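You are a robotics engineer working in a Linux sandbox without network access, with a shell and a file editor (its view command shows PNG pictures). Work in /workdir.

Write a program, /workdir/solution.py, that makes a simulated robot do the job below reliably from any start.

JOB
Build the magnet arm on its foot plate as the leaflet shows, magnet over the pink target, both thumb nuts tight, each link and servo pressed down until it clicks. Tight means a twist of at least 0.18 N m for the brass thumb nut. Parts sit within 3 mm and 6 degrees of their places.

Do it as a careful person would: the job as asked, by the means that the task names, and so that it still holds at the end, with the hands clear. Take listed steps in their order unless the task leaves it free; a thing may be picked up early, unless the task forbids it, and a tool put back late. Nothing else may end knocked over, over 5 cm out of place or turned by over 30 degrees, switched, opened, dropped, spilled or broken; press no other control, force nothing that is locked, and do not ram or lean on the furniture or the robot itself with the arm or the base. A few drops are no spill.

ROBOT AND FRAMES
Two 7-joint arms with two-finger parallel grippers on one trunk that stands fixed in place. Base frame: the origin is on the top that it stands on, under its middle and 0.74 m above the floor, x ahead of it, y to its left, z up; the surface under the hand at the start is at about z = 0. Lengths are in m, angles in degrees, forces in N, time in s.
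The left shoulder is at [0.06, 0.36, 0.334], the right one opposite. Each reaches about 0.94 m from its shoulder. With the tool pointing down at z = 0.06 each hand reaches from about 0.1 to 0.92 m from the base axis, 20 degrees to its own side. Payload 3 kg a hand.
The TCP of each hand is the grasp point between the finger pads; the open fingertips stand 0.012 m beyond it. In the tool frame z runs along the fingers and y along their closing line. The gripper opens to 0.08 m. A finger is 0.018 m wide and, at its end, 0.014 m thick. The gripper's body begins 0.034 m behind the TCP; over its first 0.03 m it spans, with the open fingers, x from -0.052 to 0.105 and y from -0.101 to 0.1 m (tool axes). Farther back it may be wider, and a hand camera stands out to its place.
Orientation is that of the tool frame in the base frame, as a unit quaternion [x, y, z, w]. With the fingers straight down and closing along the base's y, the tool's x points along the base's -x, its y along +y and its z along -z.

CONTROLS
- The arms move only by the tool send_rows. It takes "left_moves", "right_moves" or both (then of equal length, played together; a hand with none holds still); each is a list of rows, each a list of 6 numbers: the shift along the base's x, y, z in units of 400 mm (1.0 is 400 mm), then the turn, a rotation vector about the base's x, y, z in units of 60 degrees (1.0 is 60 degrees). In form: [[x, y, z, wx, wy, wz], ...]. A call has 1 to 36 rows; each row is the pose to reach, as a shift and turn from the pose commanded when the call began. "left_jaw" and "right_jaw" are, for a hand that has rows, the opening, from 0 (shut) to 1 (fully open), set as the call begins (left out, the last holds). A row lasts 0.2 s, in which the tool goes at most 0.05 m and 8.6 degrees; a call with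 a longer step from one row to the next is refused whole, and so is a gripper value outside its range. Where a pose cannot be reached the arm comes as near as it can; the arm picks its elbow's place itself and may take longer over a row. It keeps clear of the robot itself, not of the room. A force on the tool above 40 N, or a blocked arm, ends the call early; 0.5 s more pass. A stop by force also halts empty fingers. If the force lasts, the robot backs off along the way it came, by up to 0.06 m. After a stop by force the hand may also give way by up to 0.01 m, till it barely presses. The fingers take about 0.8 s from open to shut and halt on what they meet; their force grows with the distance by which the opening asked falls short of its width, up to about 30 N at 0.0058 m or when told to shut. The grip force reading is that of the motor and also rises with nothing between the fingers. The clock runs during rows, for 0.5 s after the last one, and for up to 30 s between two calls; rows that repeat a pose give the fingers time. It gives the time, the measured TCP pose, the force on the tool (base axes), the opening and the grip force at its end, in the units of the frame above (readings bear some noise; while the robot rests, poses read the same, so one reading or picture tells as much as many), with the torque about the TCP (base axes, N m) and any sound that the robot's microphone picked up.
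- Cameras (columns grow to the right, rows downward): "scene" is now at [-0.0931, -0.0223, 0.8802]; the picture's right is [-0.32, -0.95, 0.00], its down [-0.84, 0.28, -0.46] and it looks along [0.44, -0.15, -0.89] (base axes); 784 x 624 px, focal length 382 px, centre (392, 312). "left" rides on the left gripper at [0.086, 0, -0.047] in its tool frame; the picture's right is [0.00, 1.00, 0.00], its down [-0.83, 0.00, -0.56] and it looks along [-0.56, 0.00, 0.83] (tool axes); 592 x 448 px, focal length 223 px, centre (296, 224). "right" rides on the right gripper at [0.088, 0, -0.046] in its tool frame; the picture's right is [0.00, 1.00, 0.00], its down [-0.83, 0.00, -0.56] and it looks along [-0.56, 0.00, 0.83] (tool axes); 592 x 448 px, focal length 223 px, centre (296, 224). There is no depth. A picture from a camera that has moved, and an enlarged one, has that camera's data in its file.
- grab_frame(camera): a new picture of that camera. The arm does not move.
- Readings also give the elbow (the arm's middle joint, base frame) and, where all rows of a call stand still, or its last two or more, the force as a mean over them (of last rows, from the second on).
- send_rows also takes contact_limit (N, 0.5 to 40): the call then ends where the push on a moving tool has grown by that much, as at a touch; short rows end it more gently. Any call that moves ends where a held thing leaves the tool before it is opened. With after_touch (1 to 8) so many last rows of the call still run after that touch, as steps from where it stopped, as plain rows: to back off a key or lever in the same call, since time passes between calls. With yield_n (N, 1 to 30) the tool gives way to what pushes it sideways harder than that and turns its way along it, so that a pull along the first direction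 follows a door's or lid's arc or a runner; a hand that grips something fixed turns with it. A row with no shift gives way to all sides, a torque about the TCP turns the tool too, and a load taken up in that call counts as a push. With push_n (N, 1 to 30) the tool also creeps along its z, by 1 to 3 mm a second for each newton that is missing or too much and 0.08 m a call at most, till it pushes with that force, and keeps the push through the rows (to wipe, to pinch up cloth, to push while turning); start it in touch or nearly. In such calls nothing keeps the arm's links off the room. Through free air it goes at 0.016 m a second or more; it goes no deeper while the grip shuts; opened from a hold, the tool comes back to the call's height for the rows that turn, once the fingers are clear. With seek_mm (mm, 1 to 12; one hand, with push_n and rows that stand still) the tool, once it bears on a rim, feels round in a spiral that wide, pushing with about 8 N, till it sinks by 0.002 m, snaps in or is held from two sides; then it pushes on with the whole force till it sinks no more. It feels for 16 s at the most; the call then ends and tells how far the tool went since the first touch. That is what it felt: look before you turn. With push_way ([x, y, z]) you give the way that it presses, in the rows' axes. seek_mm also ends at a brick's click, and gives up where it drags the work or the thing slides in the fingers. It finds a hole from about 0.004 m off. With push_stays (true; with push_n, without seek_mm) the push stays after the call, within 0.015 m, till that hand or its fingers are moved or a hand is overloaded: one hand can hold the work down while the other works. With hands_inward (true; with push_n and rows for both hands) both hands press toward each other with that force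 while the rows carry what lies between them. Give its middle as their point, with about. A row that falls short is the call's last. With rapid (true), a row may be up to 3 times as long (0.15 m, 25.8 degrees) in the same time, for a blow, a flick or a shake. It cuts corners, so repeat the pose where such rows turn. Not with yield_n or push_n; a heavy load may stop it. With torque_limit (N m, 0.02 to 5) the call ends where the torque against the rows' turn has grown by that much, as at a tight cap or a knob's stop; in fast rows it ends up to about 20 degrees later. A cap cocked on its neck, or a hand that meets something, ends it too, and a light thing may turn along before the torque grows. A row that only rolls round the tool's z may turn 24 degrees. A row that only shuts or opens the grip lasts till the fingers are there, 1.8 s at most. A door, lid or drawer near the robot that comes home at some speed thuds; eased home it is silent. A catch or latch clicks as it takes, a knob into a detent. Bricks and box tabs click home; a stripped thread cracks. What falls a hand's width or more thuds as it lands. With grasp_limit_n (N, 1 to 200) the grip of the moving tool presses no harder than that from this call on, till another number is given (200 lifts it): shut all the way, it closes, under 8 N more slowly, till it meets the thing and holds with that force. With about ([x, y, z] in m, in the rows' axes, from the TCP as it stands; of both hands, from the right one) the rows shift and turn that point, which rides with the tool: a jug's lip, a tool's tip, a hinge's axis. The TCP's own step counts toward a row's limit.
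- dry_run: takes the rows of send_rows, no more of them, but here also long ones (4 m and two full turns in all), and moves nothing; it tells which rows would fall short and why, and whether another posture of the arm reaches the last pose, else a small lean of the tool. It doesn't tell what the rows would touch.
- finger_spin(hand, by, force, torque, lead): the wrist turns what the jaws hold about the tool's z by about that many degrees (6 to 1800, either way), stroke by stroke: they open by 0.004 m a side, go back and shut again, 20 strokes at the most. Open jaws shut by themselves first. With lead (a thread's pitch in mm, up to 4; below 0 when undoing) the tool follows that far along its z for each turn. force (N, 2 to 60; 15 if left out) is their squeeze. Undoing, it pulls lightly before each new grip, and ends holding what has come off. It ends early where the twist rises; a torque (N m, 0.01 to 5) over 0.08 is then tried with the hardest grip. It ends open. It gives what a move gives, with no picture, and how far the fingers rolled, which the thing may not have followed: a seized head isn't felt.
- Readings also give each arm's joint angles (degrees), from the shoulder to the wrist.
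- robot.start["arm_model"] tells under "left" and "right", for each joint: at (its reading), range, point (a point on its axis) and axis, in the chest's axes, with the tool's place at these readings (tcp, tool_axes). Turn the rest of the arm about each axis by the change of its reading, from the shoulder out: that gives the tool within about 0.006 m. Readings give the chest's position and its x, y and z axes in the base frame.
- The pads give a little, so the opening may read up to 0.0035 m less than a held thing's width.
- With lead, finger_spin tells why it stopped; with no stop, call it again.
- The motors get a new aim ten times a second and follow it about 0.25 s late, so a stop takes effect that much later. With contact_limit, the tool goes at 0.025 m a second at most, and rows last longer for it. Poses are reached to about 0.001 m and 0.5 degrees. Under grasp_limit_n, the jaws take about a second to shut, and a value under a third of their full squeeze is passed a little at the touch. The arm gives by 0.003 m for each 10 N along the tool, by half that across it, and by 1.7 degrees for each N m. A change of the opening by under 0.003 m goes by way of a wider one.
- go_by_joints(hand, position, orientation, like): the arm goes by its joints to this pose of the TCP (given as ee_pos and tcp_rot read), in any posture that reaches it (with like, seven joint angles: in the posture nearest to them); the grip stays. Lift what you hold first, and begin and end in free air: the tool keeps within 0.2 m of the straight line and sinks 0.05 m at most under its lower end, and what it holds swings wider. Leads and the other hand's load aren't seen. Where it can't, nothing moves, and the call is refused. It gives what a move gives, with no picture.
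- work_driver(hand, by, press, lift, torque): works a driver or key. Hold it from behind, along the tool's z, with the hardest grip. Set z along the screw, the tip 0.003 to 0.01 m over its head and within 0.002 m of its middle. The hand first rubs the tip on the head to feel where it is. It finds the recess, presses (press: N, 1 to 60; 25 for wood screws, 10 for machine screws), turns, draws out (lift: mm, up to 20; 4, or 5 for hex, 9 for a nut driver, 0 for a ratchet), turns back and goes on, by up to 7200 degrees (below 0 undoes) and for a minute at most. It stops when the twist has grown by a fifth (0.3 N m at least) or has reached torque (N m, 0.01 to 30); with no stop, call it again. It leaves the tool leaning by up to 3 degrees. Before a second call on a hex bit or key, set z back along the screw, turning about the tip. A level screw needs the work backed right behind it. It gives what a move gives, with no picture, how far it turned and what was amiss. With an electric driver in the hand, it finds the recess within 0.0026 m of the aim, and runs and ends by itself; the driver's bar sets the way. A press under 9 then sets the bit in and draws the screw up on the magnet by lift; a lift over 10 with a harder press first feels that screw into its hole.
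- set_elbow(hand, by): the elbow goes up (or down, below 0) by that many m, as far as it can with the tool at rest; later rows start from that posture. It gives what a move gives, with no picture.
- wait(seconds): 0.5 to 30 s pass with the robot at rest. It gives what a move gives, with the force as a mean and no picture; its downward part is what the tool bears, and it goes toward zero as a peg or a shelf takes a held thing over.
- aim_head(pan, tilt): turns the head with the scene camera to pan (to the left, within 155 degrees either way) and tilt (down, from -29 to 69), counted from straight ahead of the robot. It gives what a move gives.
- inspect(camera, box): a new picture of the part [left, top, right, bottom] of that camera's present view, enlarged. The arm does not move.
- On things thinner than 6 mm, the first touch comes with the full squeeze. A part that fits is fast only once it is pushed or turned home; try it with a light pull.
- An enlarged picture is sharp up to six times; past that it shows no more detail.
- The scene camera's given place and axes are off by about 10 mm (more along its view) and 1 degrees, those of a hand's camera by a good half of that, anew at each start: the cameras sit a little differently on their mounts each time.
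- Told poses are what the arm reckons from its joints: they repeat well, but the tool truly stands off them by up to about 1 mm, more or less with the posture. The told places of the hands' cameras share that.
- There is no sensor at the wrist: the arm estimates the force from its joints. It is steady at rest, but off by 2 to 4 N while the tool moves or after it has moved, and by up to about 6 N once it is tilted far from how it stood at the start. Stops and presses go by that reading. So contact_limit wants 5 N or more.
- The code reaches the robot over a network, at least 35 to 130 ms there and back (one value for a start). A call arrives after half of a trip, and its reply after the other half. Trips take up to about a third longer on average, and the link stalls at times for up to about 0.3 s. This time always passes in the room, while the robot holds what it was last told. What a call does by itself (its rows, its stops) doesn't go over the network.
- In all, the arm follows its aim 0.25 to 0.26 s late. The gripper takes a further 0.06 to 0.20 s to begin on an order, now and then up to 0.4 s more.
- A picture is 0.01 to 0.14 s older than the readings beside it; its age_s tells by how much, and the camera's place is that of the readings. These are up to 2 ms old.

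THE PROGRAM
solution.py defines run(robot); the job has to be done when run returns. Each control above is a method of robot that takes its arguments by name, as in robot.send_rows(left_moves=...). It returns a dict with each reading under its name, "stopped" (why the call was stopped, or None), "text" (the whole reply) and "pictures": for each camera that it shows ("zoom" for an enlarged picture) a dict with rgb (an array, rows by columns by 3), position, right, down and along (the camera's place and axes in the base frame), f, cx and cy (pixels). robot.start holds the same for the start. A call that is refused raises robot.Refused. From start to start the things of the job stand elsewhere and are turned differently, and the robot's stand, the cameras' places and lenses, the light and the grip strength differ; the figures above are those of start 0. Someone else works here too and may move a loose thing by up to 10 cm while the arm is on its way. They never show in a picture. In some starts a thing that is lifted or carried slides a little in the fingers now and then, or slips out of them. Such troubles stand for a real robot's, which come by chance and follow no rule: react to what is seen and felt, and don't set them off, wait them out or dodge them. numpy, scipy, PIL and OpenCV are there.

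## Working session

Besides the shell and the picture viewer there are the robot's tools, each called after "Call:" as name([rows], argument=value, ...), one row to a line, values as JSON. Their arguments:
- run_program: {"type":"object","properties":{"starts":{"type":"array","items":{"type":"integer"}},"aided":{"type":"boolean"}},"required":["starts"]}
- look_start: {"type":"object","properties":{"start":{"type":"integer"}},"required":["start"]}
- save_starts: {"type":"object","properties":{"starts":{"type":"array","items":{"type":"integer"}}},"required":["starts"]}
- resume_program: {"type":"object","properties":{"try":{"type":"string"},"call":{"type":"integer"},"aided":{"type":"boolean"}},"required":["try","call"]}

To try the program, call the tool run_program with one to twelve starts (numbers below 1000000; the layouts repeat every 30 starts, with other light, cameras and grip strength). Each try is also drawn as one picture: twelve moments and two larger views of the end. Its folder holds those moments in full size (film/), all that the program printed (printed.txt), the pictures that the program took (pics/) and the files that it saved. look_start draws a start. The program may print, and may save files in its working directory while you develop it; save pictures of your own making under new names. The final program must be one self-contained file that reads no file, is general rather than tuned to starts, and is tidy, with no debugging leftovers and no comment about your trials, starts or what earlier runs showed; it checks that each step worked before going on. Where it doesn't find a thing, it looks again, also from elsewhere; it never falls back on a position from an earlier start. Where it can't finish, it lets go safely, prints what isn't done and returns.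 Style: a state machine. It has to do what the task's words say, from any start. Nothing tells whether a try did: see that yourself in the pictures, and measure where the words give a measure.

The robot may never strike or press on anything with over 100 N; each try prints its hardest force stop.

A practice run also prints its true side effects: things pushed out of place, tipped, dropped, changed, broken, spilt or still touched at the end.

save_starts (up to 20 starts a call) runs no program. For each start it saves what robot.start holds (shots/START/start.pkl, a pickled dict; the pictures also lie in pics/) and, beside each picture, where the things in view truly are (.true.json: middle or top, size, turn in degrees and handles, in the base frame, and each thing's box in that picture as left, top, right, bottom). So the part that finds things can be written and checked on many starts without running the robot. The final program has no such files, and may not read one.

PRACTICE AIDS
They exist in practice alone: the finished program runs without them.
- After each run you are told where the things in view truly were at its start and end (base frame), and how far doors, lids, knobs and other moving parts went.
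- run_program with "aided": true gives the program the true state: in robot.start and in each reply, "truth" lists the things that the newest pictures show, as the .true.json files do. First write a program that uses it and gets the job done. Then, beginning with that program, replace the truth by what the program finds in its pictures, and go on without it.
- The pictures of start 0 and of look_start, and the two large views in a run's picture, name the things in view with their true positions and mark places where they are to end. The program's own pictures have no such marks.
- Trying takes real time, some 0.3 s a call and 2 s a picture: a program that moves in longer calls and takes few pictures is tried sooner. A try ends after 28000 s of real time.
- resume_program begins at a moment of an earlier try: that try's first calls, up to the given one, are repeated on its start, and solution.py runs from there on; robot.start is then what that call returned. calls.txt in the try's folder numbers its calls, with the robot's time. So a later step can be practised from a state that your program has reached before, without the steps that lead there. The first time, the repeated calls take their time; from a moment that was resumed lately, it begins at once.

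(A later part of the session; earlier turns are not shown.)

```bash
cd /workdir; cat src/c_*.py src/d_*.py
```

```text
# ---------------------------------------------------------------- shapes

def ring(radius, x=0.0, y=0.0, sides=28, phase=0.0):
    angles = np.radians(phase) + np.arange(sides) * 2 * np.pi / sides
    return np.c_[x + radius * np.cos(angles), y + radius * np.sin(angles)]


def arc(radius, x, y, first, last, steps=5):
    angles = np.radians(np.linspace(first, last, steps + 1))
    return np.c_[x + radius * np.cos(angles), y + radius * np.sin(angles)]


def span(x0, x1, y0, y1, corners=(0, 0, 0, 0)):
    """A rectangle; `corners` are radii, counter-clockwise from (x1, y1)."""
    pieces = []
    for k, (x, y, sx, sy) in enumerate(((x1, y1, 1, 1), (x0, y1, -1, 1), (x0, y0, -1, -1), (x1, y0, 1, -1))):
        r = corners[k]
        pieces.append(arc(r, x - sx * r, y - sy * r, 90 * k, 90 * k + 90) if r else [[x, y]])
    return np.concatenate(pieces).astype(float)


def oblong(length, width, x=0.0, radius=0):
    return span(x - length / 2, x + length / 2, -width / 2, width / 2, (radius,) * 4)


class Prism:
    """An outline with holes (mm), drawn out along one axis. `soft` is its edges' radius."""

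    ORDER = {"z": [0, 1, 2], "y": [0, 2, 1], "x": [1, 2, 0]}

    def __init__(self, paint, outline, low, high, axis="z", holes=(), soft=0.0):
        self.paint, self.soft = paint, soft * MM
        self.low, self.high = sorted((low * MM, high * MM))
        self.axes = np.eye(3)[self.ORDER[axis]]
        self.loops = [np.asarray(outline) * MM] + [np.asarray(hole)[::-1] * MM for hole in holes]
        self.a = np.concatenate(self.loops)
        self.b = np.concatenate([np.roll(loop, -1, 0) for loop in self.loops])
        self.before = np.concatenate([np.roll(loop, 1, 0) for loop in self.loops])

    def lift(self, flat, height):
        return np.c_[flat, np.full(len(flat), height)] @ self.axes

    def corners(self):
        return np.r_[self.lift(self.loops[0], self.low), self.lift(self.loops[0], self.high)]

    def covers(self, flat):
        x, y = flat[:, :1], flat[:, 1:2]
        (ax, ay), (bx, by) = self.a.T, self.b.T
        straddles = (ay > y) != (by > y)
        left = x < ax + (y - ay) * (bx - ax) / np.where(by == ay, 1.0, by - ay)
        return (straddles & left).sum(1) % 2 == 1

    def contains(self, points):
        local = points @ self.axes.T
        return (local[:, 2] > self.low) & (local[:, 2] < self.high) & self.covers(local)

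    def hides(self, points, eye):
        """Which points are hidden from the eye by this prism."""
        start = points @ self.axes.T
        ray = self.axes @ eye - start
        with np.errstate(divide="ignore", invalid="ignore"):
            near = (np.r_[self.a.min(0), self.low] - start) / ray
            far = (np.r_[self.a.max(0), self.high] - start) / ray
            enter, leave = np.minimum(near, far).max(1), np.maximum(near, far).min(1)
            hidden = (enter <= leave) & (leave > 0) & (enter < 1)
            start, ray, side = start[hidden], ray[hidden], self.b - self.a
            dx, dy = self.a[:, 0] - start[:, :1], self.a[:, 1] - start[:, 1:2]
            cross = ray[:, :1] * side[:, 1] - ray[:, 1:2] * side[:, 0]
            t = (dx * side[:, 1] - dy * side[:, 0]) / cross
            s = (dx * ray[:, 1:2] - dy * ray[:, :1]) / cross
            z = start[:, 2:] + t * ray[:, 2:]
            hit = ((t > 0) & (s >= 0) & (s <= 1) & (z > self.low) & (z < self.high)).any(1)
            for height in (self.low, self.high):
                t = (height - start[:, 2]) / ray[:, 2]
                hit |= (t > 0) & self.covers(start + t[:, None] * ray)
        hidden[hidden] = hit
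        return hidden

    def edges(self):
        """Rows of: the two ends, the two faces' normals, edge radius, and whether the faces meet smoothly."""
        def outward(a, b):
            return self.lift(unit(b - a)[:, ::-1] * (1, -1), 0.0)

        side, previous = outward(self.a, self.b), outward(self.before, self.a)
        axis, none = np.tile(self.axes[2], (len(side), 1)), np.zeros(len(side))
        smooth = dot(side, previous) > 0.88
        convex = dot(previous, self.lift(self.b - self.a, 0.0)) < 0
        rims = [np.c_[self.lift(self.a, height), self.lift(self.b, height), side, sign * axis, none + self.soft, none]
                for height, sign in ((self.low, -1), (self.high, 1))]
        uprights = np.c_[self.lift(self.a, self.low), self.lift(self.a, self.high), side, previous,
                         self.soft * (convex & ~smooth), smooth]
        return np.concatenate(rims + [uprights])

    def skin(self, step):
        """Points just outside the faces."""
        def ticks(low, high):
            count = math.ceil((high - low) / step)
            return low + (np.arange(count) + 0.5) * (high - low) / count

        flat = np.stack(np.meshgrid(*map(ticks, self.a.min(0), self.a.max(0))), -1).reshape(-1, 2)
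        flat = flat[self.covers(flat)]
        rim = np.concatenate([a + np.outer(ticks(0, math.dist(a, b)), unit(b - a))
                              + 0.03 * MM * unit(b - a)[::-1] * (1, -1) for a, b in zip(self.a, self.b)])
        return np.concatenate([self.lift(flat, self.low - 0.03 * MM), self.lift(flat, self.high + 0.03 * MM)]
                              + [self.lift(rim, height) for height in ticks(self.low, self.high)])


class Shape:
    """A union of prisms, with painted points on its skin and points along the edges that a camera can see."""

    STEP = 0.7 * MM

    def __init__(self, *prisms, grain=2 * MM):
        self.prisms = prisms
        self.corners = np.concatenate([prism.corners() for prism in prisms])
        self.low, self.high = self.corners.min(0), self.corners.max(0)
        self.middle = (self.low + self.high) / 2
        self.radius = np.linalg.norm(self.corners - self.middle, axis=1).max()
        table = np.concatenate([prism.edges() for prism in prisms])
        counts = np.maximum(1, np.round(np.linalg.norm(table[:, 3:6] - table[:, :3], axis=1) / self.STEP)).astype(int)
        self.edge = np.repeat(np.arange(len(table)), counts)
        self.share = np.concatenate([(np.arange(n) + 0.5) / n for n in counts])
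        self.table = table
        self.keep(self.creases())
        skins = [prism.skin(grain) for prism in prisms]
        skins = [skin[self.paints_at(skin) == ""] for skin in skins]
        self.skin = np.concatenate(skins)
        self.paints = np.repeat([prism.paint for prism in prisms], list(map(len, skins)))
        cloud = np.r_[self.points, self.skin]
        self.cloud = cloud[thinned(cloud, 2.5 * grain)]

    def keep(self, chosen):
        self.edge, self.share = self.edge[chosen], self.share[chosen]
        rows = self.table[self.edge]
        self.points = rows[:, :3] + self.share[:, None] * (rows[:, 3:6] - rows[:, :3])
        self.tangents = unit(rows[:, 3:6] - rows[:, :3])
        self.first, self.second = rows[:, 6:9], rows[:, 9:12]
        self.soft, self.smooth = rows[:, 12], rows[:, 13] > 0

    def paints_at(self, points):
        paints = np.full(len(points), "", object)
        for prism in self.prisms:
            paints[prism.contains(points)] = prism.paint
        return paints

    def creases(self):
        """Which edge points are neither buried nor on a flat seam between prisms of one paint."""
        self.keep(slice(None))
        across = np.where(self.smooth[:, None], np.cross(self.first, self.tangents), self.second)
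        around = np.stack([self.paints_at(self.points + 0.04 * MM * (i * self.first + j * across))
                           for i in (1, -1) for j in (1, -1)], 1)
        solid = (around != "").sum(1)
        kinds = np.array([len(set(row) - {""}) for row in around])
        self.inset = solid > 1
        wanted = (solid < 4) & (self.smooth | (solid != 2) | (kinds > 1))
        self.table[self.edge[wanted & self.inset & ~self.smooth], 12] = 0.0
        return wanted

    def hides(self, points, eye):
        hidden = np.zeros(len(points), bool)
        for prism in self.prisms:
            hidden[~hidden] = prism.hides(points[~hidden], eye)
        return hidden

    def seen_from(self, eye, every=1):
        """The edge points visible from an eye (own frame): their numbers and places."""
        chosen = np.arange(0, len(self.points), every)
        sight = unit(eye - self.points[chosen])
        one, two = dot(sight, self.first[chosen]), dot(sight, self.second[chosen])
        outline = one * two < 0
        wanted = outline | (~self.smooth[chosen] & (np.minimum(one, two) > 0))
        chosen, sight, outline = chosen[wanted], sight[wanted], outline[wanted]
        bisector = self.first[chosen] + self.second[chosen]
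        clear = ~self.hides(self.points[chosen] + 0.25 * MM * sight + 0.01 * MM * bisector, eye)
        sideways = unit(np.cross(sight, self.tangents[chosen]))
        sideways *= np.sign(dot(sideways, bisector))[:, None]
        bulge = np.where(outline[:, None], sideways, unit(bisector))
        points = self.points[chosen] + self.soft[chosen, None] * (bulge - bisector)
        return chosen[clear], points[clear]


# ---------------------------------------------------------------- the kit (sizes in mm)

def notched(x0, x1, top, axle_x, axle_z, corners):
    """A side plate with a slot, open below, for a servo's axle."""
    outline = span(x0, x1, 0, top, (0, 0) + corners)
    slot = np.r_[[[axle_x - 7.4, 0]], arc(7.4, axle_x, axle_z, 180, 0, 10), [[axle_x + 7.4, 0]]]
    return np.r_[outline[:8], slot, outline[8:]]


def joint_servo(length, width, height, axle_z, axle_y, label):
    return Shape(
        Prism("black", oblong(length, width), 0, height, soft=0.9),
        Prism("steel", ring(7, 0, axle_z), -axle_y, axle_y, "y", soft=0.4),
        Prism("black", ring(2.1, 0, axle_z, 16), -axle_y - 0.1, axle_y + 0.1, "y"),
        Prism("steel", span(*label), -length / 2 - 0.1, length / 2 + 0.1, "x"))


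def thumb_nut(rim):
    return Shape(Prism("yellow", ring(6.5), 0, 5, holes=[ring(2.8, sides=20)], soft=0.5),
                 Prism("yellow", rim, 5, 16, holes=[ring(2.8, sides=20)]))


@dataclass(eq=False)
class Grip:
    """The tool's pose in a part's frame, the width between the pads, how much less it is liked,
    and whether the part can be seated with it or only moved about on the table."""
    pose: np.ndarray
    width: float
    cost: float
    seats: bool

    @property
    def opening(self):
        return min(self.width + 11 * MM, 0.08)


PAD = frame((0, 0, 4 * MM))


def grips(x, z, width, yaws, cost=0.0, seats=True, leans=(0, 15, -15, 30, -30, 45, -45)):
    """Grips from above, straight and leaning about the closing line with the fingertips no lower."""
    found = []
    for lean in leans:
        lift = 8 * (math.cos(math.radians(lean)) - 1) + 9 * abs(math.sin(math.radians(lean)))
        found += [Grip(tool_down((x * MM, 0, (z + lift) * MM), yaw) @ PAD @ turn("y", lean) @ inverse(PAD),
                       width * MM, cost, seats) for yaw in yaws]
    return found


def pinches(x, z, width, yaws, cost=0.0, seats=True):
    """Grips from all round a closing line, with that line in the middle of the pads or nearer their ends."""
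    return [Grip(tool_down((x * MM, 0, z * MM), yaw) @ turn("y", lean) @ frame(-PAD[:3, 3] - (aside * MM, 0, back * MM)),
                 width * MM, cost + abs(aside) / 3 + back / 2, seats)
            for yaw, lean, (aside, back) in product(yaws, range(0, 360, 15), ((0, 0), (0, 4), (4, 4), (-4, 4)))]


ALONG, ACROSS, ANY_WAY = (0, 180), (90, 270), range(0, 360, 30)


@dataclass(eq=False)
class Kind:
    """A kind of thing. Its frame stands on its foot; `folds` is how often it repeats in a turn.
    `grips` are for when it stands, `pinch_lines` for when it has fallen over."""
    name: str
    paint: str
    folds: int
    shape: Shape
    grips: list = ()
    pinch_lines: list = ()

    @property
    def round(self):
        return self.folds > 4

    def alike(self, pose):
        """Poses in which the thing looks and fits the same."""
        count = min(self.folds, 12)
        return [pose @ turn("z", 360 * k / count) for k in range(count)]

    @cached_property
    def pinches(self):
        """The grips from all round that keep the gripper clear of the thing itself."""
        return [grip for line in self.pinch_lines for grip in pinches(*line)
                if gripper_room(grip.pose, grip.width + 3 * MM, spheres(self.shape.cloud, 0)) > 0.5 * MM]

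    @cached_property
    def rests(self):
        """The ways in which the thing can lie on the table, the least tilted first."""
        centre, faces = self.shape.skin.mean(0), ConvexHull(self.shape.corners).equations
        heights, found = -(faces[:, :3] @ centre + faces[:, 3]), []
        for face, height in sorted(zip(faces, heights), key=lambda pair: pair[1]):
            stable = (faces[:, :3] @ (centre + height * face[:3]) + faces[:, 3]).max() < 0.3 * MM
            slope, yaw = math.degrees(math.acos(np.clip(-face[2], -1, 1))), math.degrees(math.atan2(face[1], face[0]))
            rest = raised(turn("y", slope) @ turn("z", 0 if self.round or abs(face[2]) > 0.999 else -yaw), -face[3])
            if stable and height < 8 * self.shape.high[1] and all(
                    pose[2, :3] @ rest[2, :3] < 0.97 for other in found for pose in self.alike(other)):
                found.append(rest)
        return sorted(found, key=tilt)

    @cached_property
    def twins(self):
        """The turns about its middle after which the thing takes about the same room."""
        size, found = self.shape.high - self.shape.low, []
        for rotation in sorted(Rotation.create_group("O").as_matrix(), key=lambda matrix: -matrix.trace()):
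            twin = frame(self.shape.middle - rotation @ self.shape.middle, rotation)
            if np.abs(np.abs(rotation) @ size - size).max() < 9 * MM and all(
                    gap(pose, twin)[1] > 35 for other in found for pose in self.alike(other)):
                found.append(twin)
        return found


PLATE = Kind("foot plate", "pink", 1, Shape(
    Prism("wood", span(-72, 172.2, -49.9, 49.9), 0, 12, soft=0.4),
    Prism("pink", ring(24.1, 137.3, sides=48), 12, 12.1, holes=[ring(15.2, 137.3, sides=48)]),
    Prism("pink", ring(6, 137.3), 12, 12.1),
    *[Prism("yellow", ring(6.2, x, sides=6, phase=30), 12, 45.4) for x in (-43, 43)],
    *[Prism("steel", ring(2.5, x, sides=16), 45.4, 57.7, soft=1) for x in (-43, 43)],
    *[Prism("steel", ring(4.3, x, y, 16), 12, 12.7, soft=0.3) for x in (-62.3, 162.4) for y in (-40.1, 40.1)]))

CARD = Kind("leaflet", "white", 1, Shape(
    Prism("white", [(0, 0), (193, 0), (135, 265)], -210, 210, "x"), grain=6 * MM))

BLOCK = Kind("wood block", "wood", 4, Shape(Prism("wood", oblong(50, 50), 0, 50, holes=[ring(3.4, sides=16)])))

BASE_SERVO = Kind("base servo", "black", 2, Shape(
    Prism("black", oblong(46, 32), 0, 38, soft=0.9),
    Prism("black", oblong(104.2, 22, radius=5.2), 32.5, 36, holes=[ring(2.8, x, sides=20) for x in (-43, 43)]),
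    Prism("steel", ring(11.1), 38, 40.1),
    Prism("steel", oblong(14, 8), 40.1, 47, soft=0.8),
), grips(0, 27, 32, ALONG) + grips(0, 38, 32, ALONG, cost=2) + grips(0, 53, 14, ACROSS, cost=9),
    [(0, 26, 32, ALONG), (0, 12, 32, ALONG, 2), (0, 14, 46, ACROSS, 2)])

NUT = Kind("brass thumb nut", "yellow", 18, thumb_nut(ring(1, sides=36) * np.tile([[13.1], [12.4]], (18, 1))),
           grips(0, 17.5, 26, ANY_WAY, leans=[0]) + grips(0, 17.5, 26, ANY_WAY, seats=False, leans=[-40, -20, 20, 40]),
           [(0, 10.5, 26, ALONG, 0, False)])

TURNTABLE = Kind("grey turntable", "grey", 2, Shape(
    Prism("grey", ring(27.5, sides=40), 0, 9, holes=[oblong(14.7, 8.7)]),
    Prism("grey", oblong(42.3, 34.2), 9, 21, holes=[oblong(37.3, 29.3)]),
), grips(0, 22.5, 34.4, ALONG) + grips(0, 22.5, 42.3, ACROSS, cost=2)
    + grips(0, 14.5, 55, (-45, -25, 25, 45, 135, 155, 205, 225), cost=5),
    [(0, 5.5, 55, ANY_WAY)])

SHOULDER_SERVO = Kind("shoulder servo", "black", 2, joint_servo(36, 28, 52, 38, 18.4, (-11.2, 11.2, 20.6, 32)),
                      grips(0, 40, 36, ACROSS) + grips(0, 40, 36.8, ALONG, cost=3),
                      [(0, 36, 36, ACROSS), (0, 16, 36, ACROSS, 2), (0, 38, 36.8, ALONG, 2), (0, 14, 28, ALONG, 2)])

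RED_LINK = Kind("red link", "red", 2, Shape(
    *[Prism("red", notched(-18, 18, 97, 0, 12, (4.2, 4.2)), 14.4 * s, 17.4 * s, "y") for s in (-1, 1)],
    *[Prism("red", oblong(36, 34.8), low, high) for low, high in ((26.3, 30.5), (60.3, 64.3), (94.1, 97))],
    Prism("red", oblong(36, 34.8), 97, 109, holes=[oblong(30.9, 22.9)], soft=0.6),
), grips(0, 100, 34.8, ALONG) + grips(0, 103, 36, ACROSS, cost=1),
    [(0, 98, 34.8, ALONG), (0, 62, 34.8, ALONG), (0, 101, 36, ACROSS), (0, 28, 34.8, ALONG, 2, False),
     (0, 62, 36, ACROSS, 4, False), (0, 28, 36, ACROSS, 5, False)])

ELBOW_SERVO = Kind("elbow servo", "black", 2, joint_servo(30, 22, 42, 31, 15.5, (-8.1, 8.1, 15.7, 27.1)),
                   grips(0, 31, 30, ACROSS) + grips(0, 31, 31, ALONG, cost=3),
                   [(0, 29, 30, ACROSS), (0, 14, 30, ACROSS, 2), (0, 31, 31, ALONG, 2), (0, 11, 22, ALONG, 2)])

YELLOW_LINK = Kind("yellow link", "yellow", 1, Shape(
    *[Prism("yellow", notched(-71, 71, 24, -41, 10, (4.8, 0)), 11.4 * s, 14.45 * s, "y") for s in (-1, 1)],
    Prism("yellow", oblong(142, 28.9), 21, 24),
    Prism("yellow", oblong(17.8, 11.8, 57), 24, 35.8, soft=0.7),
), grips(-23, 17, 28.8, [180]) + grips(-23, 17, 28.8, [0], cost=2) + grips(-59, 17, 28.8, ALONG, cost=6)
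    + grips(10, 17, 28.8, ALONG, seats=False) + grips(40, 24, 28.8, ALONG, cost=3, seats=False)
    + grips(57, 37.5, 17.8, ACROSS, cost=6, seats=False),
    [(-20, 14, 28.8, ALONG), (-60, 14, 28.8, ALONG, 3), (15, 14, 28.8, ALONG, 0, False),
     (55, 14, 28.8, ALONG, 3, False), (57, 32, 17.8, ACROSS, 3, False), (57, 36, 17.8, ACROSS, 5, False)])

BRACKET = Kind("blue magnet bracket", "blue", 1, Shape(
    Prism("blue", span(-34.5, 34.5, -15, 15, (7.9, 0, 0, 7.9)), 0, 12,
          holes=[oblong(18.9, 12.9, -19.5), ring(9.5, 19.5)]),
), grips(-17, 14.5, 30, ALONG) + grips(0, 14.5, 69, ACROSS, cost=5) + grips(15, 14.5, 30, ALONG, cost=3, seats=False),
    [(-17, 7, 30, ALONG), (15, 7, 30, ALONG, 1, False), (0, 7, 69, ACROSS, 2)])

COIL = Kind("red magnet coil", "red", 360, Shape(
    Prism("white", ring(8.6), 0, 2.7, soft=0.4),
    Prism("red", ring(8.85), 2.7, 42.2),
    Prism("white", ring(13.65), 42.2, 52.6, holes=[ring(3.2, sides=20)], soft=0.4),
), grips(0, 55.5, 27, ANY_WAY), [(0, 48.5, 27, ALONG), (0, 22, 17.7, ALONG, 1, False)])

CORE = Kind("steel magnet core", "steel", 6, Shape(
    Prism("steel", ring(3, sides=20), 0, 75),
    Prism("steel", ring(7.55, sides=6, phase=30), 75, 85.8, soft=0.4),
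), grips(0, 88.5, 13.1, range(30, 390, 60)), [(0, 81.5, 14, ALONG), (0, 55, 6, ALONG, 4, False)])

# From afar the nut's knurl is lost, and the core's shaft mirrors the wood so that only its head stands out.
PLAIN_NUT = Kind(NUT.name, "yellow", 360, thumb_nut(ring(12.8)))
CORE_IN_BLOCK = Kind(CORE.name, "white", 4, Shape(
    *BLOCK.shape.prisms, Prism("wood", ring(3, sides=20), 50, 79), Prism("white", ring(7.1), 79, 89.8)))


class Finish(Enum):
    """What makes a part fast once it is in its seat."""
    REST = auto()
    CLICK = auto()
    TIGHTEN = auto()


@dataclass(eq=False)
class Step:
    """A step of the leaflet. The part seats at (x, z) of the part of step `on`, after sliding `depth` down,
    and may be pressed with `force` (N) at the most."""
    kind: Kind
    on: int
    x: float
    z: float
    depth: float
    finish: Finish = Finish.REST
    force: float = 5

    @property
    def seat(self):
        return frame((self.x * MM, 0, self.z * MM))


STEPS = (
    Step(PLATE, 0, 0, 0, 0),
    Step(BASE_SERVO, 0, 0, 12.9, 12.5, Finish.REST, 15),
    Step(NUT, 0, -43, 48.9, 10.2, Finish.TIGHTEN),
    Step(NUT, 0, 43, 48.9, 10.2, Finish.TIGHTEN),
    Step(TURNTABLE, 1, 0, 40, 7, Finish.CLICK, 26),
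    Step(SHOULDER_SERVO, 4, 0, 9, 12, Finish.CLICK, 26),
    Step(RED_LINK, 5, 0, 26.3, 26, Finish.CLICK, 26),
    Step(ELBOW_SERVO, 6, 0, 97.3, 12, Finish.CLICK, 26),
    Step(YELLOW_LINK, 7, 41, 21, 21, Finish.CLICK, 22),
    Step(BRACKET, 8, 76.5, 24, 12, Finish.CLICK, 14),
    Step(COIL, 9, 19.5, -30.2, 42.2),
    Step(CORE, 10, 0, -21.8, 75),
)


@dataclass(eq=False)
class Thing:
    kind: Kind
    pose: np.ndarray

    @property
    def shape(self):
        return self.kind.shape

    @property
    def middle(self):
        return carry(self.pose, self.shape.middle)

    @property
    def corners(self):
        return carry(self.pose, self.shape.corners)

    @property
    def upright(self):
        return tilt(self.pose) < 8

    @property
    def grips(self):
        return self.kind.grips if self.upright else self.kind.pinches

    def lay(self, pose):
        """Takes a measured pose. A round thing that has fallen over is reckoned with its y axis level."""
        self.pose = pose
        if self.kind.round and 8 <= tilt(pose) <= 172:
            self.pose = pose @ turn("z", math.degrees(math.atan2(-pose[2, 1], -pose[2, 0])))

    def spins(self):
        """The thing in the poses that its grips may be taken from."""
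        if self.kind.round and tilt(self.pose) > 172:
            return [Thing(self.kind, pose) for pose in self.kind.alike(self.pose)[:6]]
        return [self]
```

```bash
cd /workdir; cat src/e_*.py src/f_*.py src/g_*.py
```

```text
# ---------------------------------------------------------------- pictures and pose fitting

class View:
    """A picture with its camera's pose (x right, y down, z along the view)."""

    def __init__(self, picture, correction=np.eye(4)):
        axes = np.array([picture[name] for name in ("right", "down", "along")]).T
        self.told = frame(picture["position"], Rotation.from_matrix(axes).as_matrix())
        self.pose = self.told @ correction
        self.rgb = picture["rgb"]
        self.f, self.centre = picture["f"], np.array([picture["cx"], picture["cy"]]) - 0.5
        self.size = np.array(self.rgb.shape[1::-1])
        self.smooth = cv2.GaussianBlur(self.rgb.astype(np.float32), (0, 0), 1.0)
        self.brightness = float(np.median(self.smooth[::4, ::4]))

    @property
    def eye(self):
        return self.pose[:3, 3]

    def pixels(self, points):
        local = (np.asarray(points) - self.eye) @ self.pose[:3, :3]
        return self.centre + self.f * local[..., :2] / np.maximum(local[..., 2:], 1e-3)

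    def shows(self, pixels, margin=0):
        return ((pixels >= margin) & (pixels < self.size - 1 - margin)).all(-1)

    def scale(self, point):
        """Pixels for each metre at a point."""
        return self.f / max((point - self.eye) @ self.pose[:3, 2], 1e-3)

    def box_around(self, points, margin):
        """The part of this picture, in its own proportions, that shows the points."""
        pixels = np.clip(self.pixels(points), 0, self.size)
        low, high = pixels.min(0), pixels.max(0)
        extent = high - low + 2 * margin * self.scale(np.mean(points, 0))
        half = self.size * np.clip((extent / self.size).max(), 1 / 6, 1) / 2
        middle = np.clip((low + high) / 2, half, self.size - half)
        return np.r_[middle - half, middle + half]

    def covered(self, things, spheres):
        """The pixels taken by some things and spheres (centre and radius). The plate's board counts as table."""
        mask = np.zeros(self.rgb.shape[:2], np.uint8)
        outlines = [carry(thing.pose, prism.corners()) for thing in things for prism in thing.shape.prisms
                    if prism is not PLATE.shape.prisms[0]]
        globe = unit([way for way in np.ndindex(3, 3, 3) if way != (1, 1, 1)] - np.ones(3)) * 1.05
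        for corners in outlines + [sphere[:3] + sphere[3] * globe for sphere in spheres]:
            if ((corners - self.eye) @ self.pose[:3, 2]).min() > 0.01:
                cv2.fillConvexPoly(mask, cv2.convexHull(np.round(self.pixels(corners)).astype(np.int32)), 1)
        return mask


def sample(image, pixels):
    pixels = pixels.astype(np.float32)
    return cv2.remap(image, pixels[..., 0], pixels[..., 1], cv2.INTER_LINEAR, borderMode=cv2.BORDER_REPLICATE)


def hidden_by(things, points, eye):
    points = points + 0.3 * MM * unit(eye - points)
    hidden = np.zeros(len(points), bool)
    for thing in things:
        back = inverse(thing.pose)
        hidden[~hidden] = thing.shape.hides(carry(back, points[~hidden]), carry(back, eye))
    return hidden


@dataclass
class Fit:
    """A fitted pose; the share of the shape's edges that the picture shows; how firmly they fix the pose."""
    pose: np.ndarray
    score: float = 0.0
    weight: np.ndarray = field(default_factory=lambda: np.zeros((6, 6)))
    count: int = 0  #D


class EdgeMatch:
    """A shape's visible edge points in a view, with the picture's edges found across each."""

    def __init__(self, view, shape, pose, reach, blockers=(), most=900):
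        every = max(1, int(len(shape.points) / (3 * most)), int(2.5 / (view.scale(pose[:3, 3]) * shape.STEP)))
        chosen, points = shape.seen_from(carry(inverse(pose), view.eye), every)
        world = carry(pose, points)
        wanted = view.shows(view.pixels(world), 3)
        wanted[wanted] = ~hidden_by(blockers, world[wanted], view.eye)
        self.view, self.chosen, self.points = view, chosen[wanted], points[wanted]
        self.origin = view.pixels(world[wanted])
        step = view.pixels(carry(pose, self.points + 0.1 * MM * shape.tangents[self.chosen])) - self.origin
        self.across = unit(step)[:, ::-1] * (1, -1)
        if len(self.points):
            self.find_edges(int(reach) + 2, unit(step))

    def find_edges(self, reach, along):
        offsets = np.arange(-reach - 1, reach + 2)
        lines = self.origin[:, None] + offsets[:, None] * self.across[:, None]
        taps = [sample(self.view.smooth, lines + shift * along[:, None]) for shift in (-2, 0, 2)]
        profile = sum(taps) / 3
        slope = np.linalg.norm(profile[:, 2:] - profile[:, :-2], axis=2) / 2
        drift = np.linalg.norm(taps[2] - taps[0], axis=2)[:, 2:-2] / 4
        left, mid, right = slope[:, :-2], slope[:, 1:-1], slope[:, 2:]
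        peak = (mid > left) & (mid >= right)
        self.offsets = offsets[2:-2] + 0.5 * (left - right) / np.minimum(left - 2 * mid + right, -1e-9) * peak
        faint = 0.02 * (profile[:, 2:-2].mean(2) + 0.25 * self.view.brightness + 5)
        self.strength = peak * mid ** 2 / (mid ** 2 + faint ** 2 + (3 * drift) ** 2)

    def shifts(self, pose):
        return dot(self.view.pixels(carry(pose, self.points)) - self.origin, self.across)

    def pull(self, pose, width):
        """For each point: how far the picture's edge lies from it (pixels), and how much that counts."""
        apart = self.offsets - self.shifts(pose)[:, None]
        votes = self.strength * np.exp(-0.5 * (apart / width) ** 2)
        total = votes.sum(1)
        return (votes * apart).sum(1) / (total + 1e-9), total / (total + 0.35)

    def slopes(self, pose):
        """Change of each point's shift with a small motion of the shape in its own frame."""
        to_camera = inverse(self.view.pose) @ pose
        local = carry(to_camera, self.points)
        gradient = np.c_[self.across, -dot(self.across, local[:, :2]) / local[:, 2]] * self.view.f / local[:, 2:]
        gradient = gradient @ to_camera[:3, :3]
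        return np.c_[gradient, np.cross(self.points, gradient)]

    def score(self, pose, width):
        apart = self.offsets - self.shifts(pose)[:, None]
        return float((self.strength * np.exp(-0.5 * (apart / width) ** 2)).max(1).mean())


def stiffness(pose, shift, tilt, axes=np.eye(3), spinless=False):
    """A prior on a pose: spreads of its shift (mm) and turn (degrees) along `axes`, in its own frame."""
    own = pose[:3, :3].T @ axes
    prior = np.zeros((6, 6))
    prior[:3, :3] = own @ np.diag((np.array(shift) * MM) ** -2.0) @ own.T
    prior[3:, 3:] = own @ np.diag(np.radians(tilt) ** -2.0) @ own.T
    prior[5, 5] += 1e8 * spinless
    return prior


def fit_pose(view, shape, guess, reach, prior, blockers=(), most=900):
    """Moves a shape until its edges lie on the picture's, searching `reach` metres around the guess."""
    pose, scale = guess, view.scale(carry(guess, shape.middle))
    width = max(reach * scale / 1.5, 1.5)
    widths = list(np.geomspace(width, 1.2, 2 + int(math.log(width / 1.2) / math.log(1.8))))
    for width in widths:
        match = EdgeMatch(view, shape, pose, 3 * width, blockers, most if width < 3 else most // 2)
        if len(match.points) < 15:
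            return Fit(guess)
        for _ in range(6):
            error, trust = match.pull(pose, width)
            slopes = match.slopes(pose)
            weight = trust * min(1.0, 60 / len(trust)) / (0.5 * width) ** 2
            normal = slopes.T @ (weight[:, None] * slopes)
            step = np.linalg.solve(normal + prior, slopes.T @ (weight * error) - prior @ untwist(inverse(guess) @ pose))
            pose = pose @ twist(step)
    return Fit(pose, match.score(pose, max(1.0, 0.2 * MM * scale)), normal, len(trust))


def best_fit(view, kind, guesses, reach, prior, blockers=(), most=900):
    """The best of the fits from some guesses; `prior` gives the prior for each. A nut keeps its guess's heading."""
    if kind is NUT and view.scale(guesses[0][:3, 3]) < 4000:
        kind = PLAIN_NUT
    fits = []
    for guess in guesses:
        for phase in (0, 7, -7) if kind is NUT else (0,):
            start = guess @ turn("z", phase)
            fits.append(fit_pose(view, kind.shape, start, reach, prior(start), blockers, most))
            if kind.folds >= 12:
                fits[-1].pose = fits[-1].pose @ turn("z", -heading(inverse(guess) @ fits[-1].pose))
    return max(fits, key=lambda fit: fit.score)


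# ---------------------------------------------------------------- the robot's body

def spheres(points, radius):
    return np.c_[points, np.full(len(points), radius)]


def rod(a, b, radius):
    return spheres(np.linspace(a, b, 2 + int(math.dist(a, b) / (0.6 * radius))), radius)


MAST = np.r_[rod((0, 0, 0), (0, 0, 0.06), 0.047), rod((-0.03, 0, 0.1), (0.04, 0, 0.1), 0.04),
             rod((0, 0, 0.1), (-0.12, 0, 0.75), 0.028)]
PARKED = np.array([0.0, -28.5, 0.0, 80.0, 0.0, 128.5, 0.0])
KEEP_OUT = 0.032


def arm_foot(kinematics):
    column = [(0, 0, 0, 76), (0, 0, 35, 73), (0, 0, 70, 67)] + [(0, 0, z, 61) for z in range(100, 340, 25)]
    heel = [(x, y, 15, 62) for x in (-30, -70, -100) for y in (-35, 35)]
    return np.array(column + heel) * MM + np.r_[kinematics.shoulder[:2], 0, 0]


def arm_links(kinematics, joints, opening=0.08):
    """Spheres on an arm, from its shoulder to its fingertips."""
    (shoulder, _, upper, elbow, wrist, _, flange), axes, tool = (result[0] for result in kinematics.chain(joints))
    sideways = 0.065 * axes[1]
    hand = [((0, -0.07, -0.07), (0, 0.07, -0.07), 0.045), ((0.06, 0, -0.07), (0.08, 0, -0.07), 0.035)]
    hand += [((0, side * (opening / 2 + 0.008), 0.003), (0, side * (opening / 2 + 0.018), -0.034), 0.017)
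             for side in (-1, 1)]
    return np.concatenate([rod(shoulder - sideways, shoulder + sideways, 0.066), rod(shoulder, upper, 0.07),
                           rod(upper, elbow, 0.075), rod(elbow, wrist, 0.07), rod(wrist, flange, 0.06),
                           rod(flange, carry(tool, (0, 0, -0.1)), 0.055)]
                          + [rod(*carry(tool, ends), radius) for *ends, radius in hand])


def forearm_balls(places, axes):
    """For many postures: the centres of balls on the arm from above the elbow to the flange, and their radii."""
    upper, elbow, wrist, flange = (places[:, k] for k in (2, 3, 4, 6))
    balls = [(upper, 0.08), (flange, 0.06)] + [(elbow + share * (wrist - elbow), 0.072) for share in np.arange(7) / 6]
    for side in (-1, 1):
        balls += [(elbow + 0.055 * side * axes[:, 3], 0.068), (wrist + 0.07 * side * axes[:, 5], 0.06),
                  (0.7 * wrist + 0.3 * elbow + 0.06 * side * axes[:, 5], 0.04)]
    return np.stack([centre for centre, _ in balls], 1), np.array([radius for _, radius in balls])


def gripper_boxes(opening):
    """Corners of boxes around the gripper's half on the +y side: the finger from its tip up, then the rest."""
    half = opening / MM / 2
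    return MM * np.array([((-9, half, -4), (9, half + 15, 12)), ((-11, half, -13), (11, half + 23, -4)),
                          ((-13, half, -34), (13, half + 31, -13)), ((-21, -1, -100), (21, 102, -34)),
                          ((-53, -1, -80), (0, 17, -44)), ((0, -1, -95), (107, 15, -47)),
                          ((-26, -1, -155), (26, 102, -100)), ((-47, -1, -260), (47, 47, -90))])


class Fingers(Shape):
    """The fingers, somewhat enlarged. They only hide things, so they need no edge points."""

    def __init__(self, opening):
        half = opening / MM / 2 - 1
        self.prisms = [Prism("black", span(-wide, wide, *sorted((side * half, side * (half + thick)))), low, high)
                       for side in (-1, 1) for wide, thick, low, high in ((11, 18, -10, 14), (13, 32, -34, -6))]
        self.prisms.append(Prism("white", oblong(40, 204), -100, -33))


# ---------------------------------------------------------------- the robot's controls

class Trouble(Exception):
    """Something did not go as planned; the state machine looks again and decides anew."""


class Refusal(Trouble):
    """The robot would not make a move, and nothing has moved."""


class Rig:
    """The robot's calls, with its newest readings."""

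    def __init__(self, robot):
        self.robot, self.readings, self.clicks = robot, robot.start, 0
        chest = frame(robot.start["chest position"], np.array(robot.start["chest axes"]).T)
        self.arms = [Arm(self, hand, chest) for hand in SIDES]
        self.head = Head(self, "scene")
        self.feet = np.concatenate([arm_foot(arm.kinematics) for arm in self.arms])

    def call(self, control, **arguments):
        try:
            reply = getattr(self.robot, control)(**arguments)
        except self.robot.Refused as refusal:
            DEV[0].call(control, arguments, None)  #D
            raise Refusal(f"{control} was refused: {refusal}") from None
        DEV[0].call(control, arguments, reply)  #D
        if "clock" in reply:
            self.readings = reply
        self.clicks += any(line.startswith("heard") and ("snap" in line or "click" in line)
                           for line in reply["text"].splitlines())
        return reply

    def body(self):
        return np.concatenate([MAST, self.feet] + [arm_links(arm.kinematics, arm.joints, arm.width) for arm in self.arms])

    def other(self, arm):
        return next(other for other in self.arms if other is not arm)


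class Camera:
    """A camera, with the correction that its told pose needs."""

    def __init__(self, rig, name):
        self.rig, self.name, self.correction, self.load = rig, name, np.eye(4), None
        self.lens = View(rig.readings["pictures"][name])

    def told(self):
        return self.lens.told

    def blinkers(self):
        """What rides along with the camera and hides things from it."""
        return []

    def look(self, points=None, margin=0.0):
        """A new picture, enlarged on some points if given."""
        if points is None:
            return View(self.rig.call("grab_frame", camera=self.name)["pictures"][self.name], self.correction)
        self.lens.pose = self.told() @ self.correction
        box = [int(round(edge)) for edge in self.lens.box_around(points, margin)]
        return View(self.rig.call("inspect", camera=self.name, box=box)["pictures"]["zoom"], self.correction)


class Head(Camera):
    def aim(self, pan, tilt):
        self.rig.call("aim_head", pan=pan, tilt=tilt)
        self.lens = self.look()


@dataclass
class Load:
    """What a hand holds: its kind, its pose in the tool frame and its width between the pads."""
    kind: Kind
    pose: np.ndarray
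    width: float


class Arm(Camera):
    """One arm with its gripper and camera."""

    def __init__(self, rig, hand, chest):
        super().__init__(rig, hand)
        self.kinematics = Kinematics(rig.readings["arm_model"][hand], chest)
        self.mount = inverse(self.pose) @ self.lens.told

    def read(self, name):
        return np.array(self.rig.readings[f"{self.name}_{name}"])

    @property
    def pose(self):
        return frame(self.read("ee_pos"), Rotation.from_quat(self.read("tcp_rot")).as_matrix())

    @property
    def joints(self):
        return self.read("joint angles")

    @property
    def width(self):
        return float(self.read("grip_width"))

    @property
    def parked(self):
        return np.abs(self.joints - PARKED).max() < 12

    @property
    def held(self):
        return Thing(self.load.kind, self.pose @ self.load.pose)

    def told(self):
        return self.pose @ self.mount

    def blinkers(self, pose=None):
        return [Thing(Kind("fingers", "black", 2, Fingers(self.width)), self.pose if pose is None else pose)]

    def move(self, control, **arguments):
        """Runs a control that moves the arm, and tells why it was stopped, if it was."""
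        stopped = self.rig.call(control, **arguments)["stopped"] or ""
        if self.load and ("left the tool" in stopped or self.width < self.load.width - 4 * MM):
            kind, self.load = self.load.kind, None
            raise Trouble(f"the {kind.name} slipped out of the {self.name} hand")
        return stopped

    def moves(self, rows):
        """Rows of shifts (m) and rotation vectors (radians) in the base's axes, as the robot takes them."""
        return {f"{self.name}_moves": (np.array(rows) / np.repeat([0.4, math.pi / 3], 3)).tolist()}

    def can_reach(self, pose):
        rows = np.linspace(0, 1, 5)[1:, None] * self.way_to(pose)
        return "fall short" not in self.rig.call("dry_run", **self.moves(rows))["text"]

    def rows(self, rows, jaw=None, **options):
        options.update(self.moves(rows))
        if jaw is not None:
            options[f"{self.name}_jaw"] = float(np.clip(jaw / 0.08, 0, 1))
        return self.move("send_rows", **options)

    def stay(self, count, **options):
        return self.rows(np.zeros((count, 6)), **options)

    def jaws(self, width):
        self.stay(1, jaw=width)

    def way_to(self, pose):
        here = self.pose
        return np.r_[pose[:3, 3] - here[:3, 3], Rotation.from_matrix(pose[:3, :3] @ here[:3, :3].T).as_rotvec()]

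    def shift(self, way, speed=0.15, **options):
        """Goes straight by a shift and turn."""
        way = np.r_[way, 0, 0, 0][:6]
        count = max(1, math.ceil(np.linalg.norm(way[:3]) / (0.2 * speed)), math.ceil(np.linalg.norm(way[3:]) / 0.14))
        pieces = math.ceil(count / 36)
        shares = np.linspace(0, 1 / pieces, math.ceil(count / pieces) + 1)[1:]
        for _ in range(pieces):
            stopped = self.rows(shares[:, None] * way, **options)
            if stopped:
                break
        return stopped

    def glide(self, pose, speed=0.15):
        """Goes straight through free air to a pose."""
        stopped = self.shift(self.way_to(pose), speed)
        distance, angle = gap(self.pose, pose)
        if stopped or distance > 0.012 or angle > 5:
            raise Trouble(f"the {self.name} hand did not get through: {stopped}")

    def trim(self, pose, point):
        """Nudges the tool until it is turned as at `pose` and a point that rides with it stands over its place."""
        for _ in range(4):
            way = np.r_[(carry(pose, point) - carry(self.pose, point)) * (1, 1, 0), 0, 0, self.way_to(pose)[5]]
            if np.linalg.norm(way[:2]) < 0.3 * MM and abs(way[5]) < 0.005:
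                break
            self.shift(0.6 * way)

    def wrist_room(self):
        """How far the wrist can freely roll clockwise and anticlockwise, in degrees."""
        kinematics, wrist = self.kinematics, self.joints[6]
        room = np.array([kinematics.high[6] - wrist, wrist - kinematics.low[6]]) - 45
        return room if kinematics.axis[6] @ kinematics.tool[:3, 2] > 0 else room[::-1]

    def roll(self, degrees, per_row=23.5, sink=0.0, **options):
        """Rolls the tool clockwise about its fingers, after a small step along them."""
        along = self.pose[:3, 2]
        angles = np.radians(np.linspace(0, degrees, 1 + math.ceil(abs(degrees) / per_row)))
        return self.rows([np.r_[sink * along, angle * along] for angle in angles[0 if sink else 1:]], **options)

    def swing(self, joints, pose):
        """Goes by the joints to a posture."""
        stopped = self.move("go_by_joints", hand=self.name, position=pose[:3, 3].tolist(), like=joints.tolist(),
                            orientation=Rotation.from_matrix(pose[:3, :3]).as_quat().tolist())
        if stopped:
            raise Trouble(f"the {self.name} arm was stopped: {stopped}")
```

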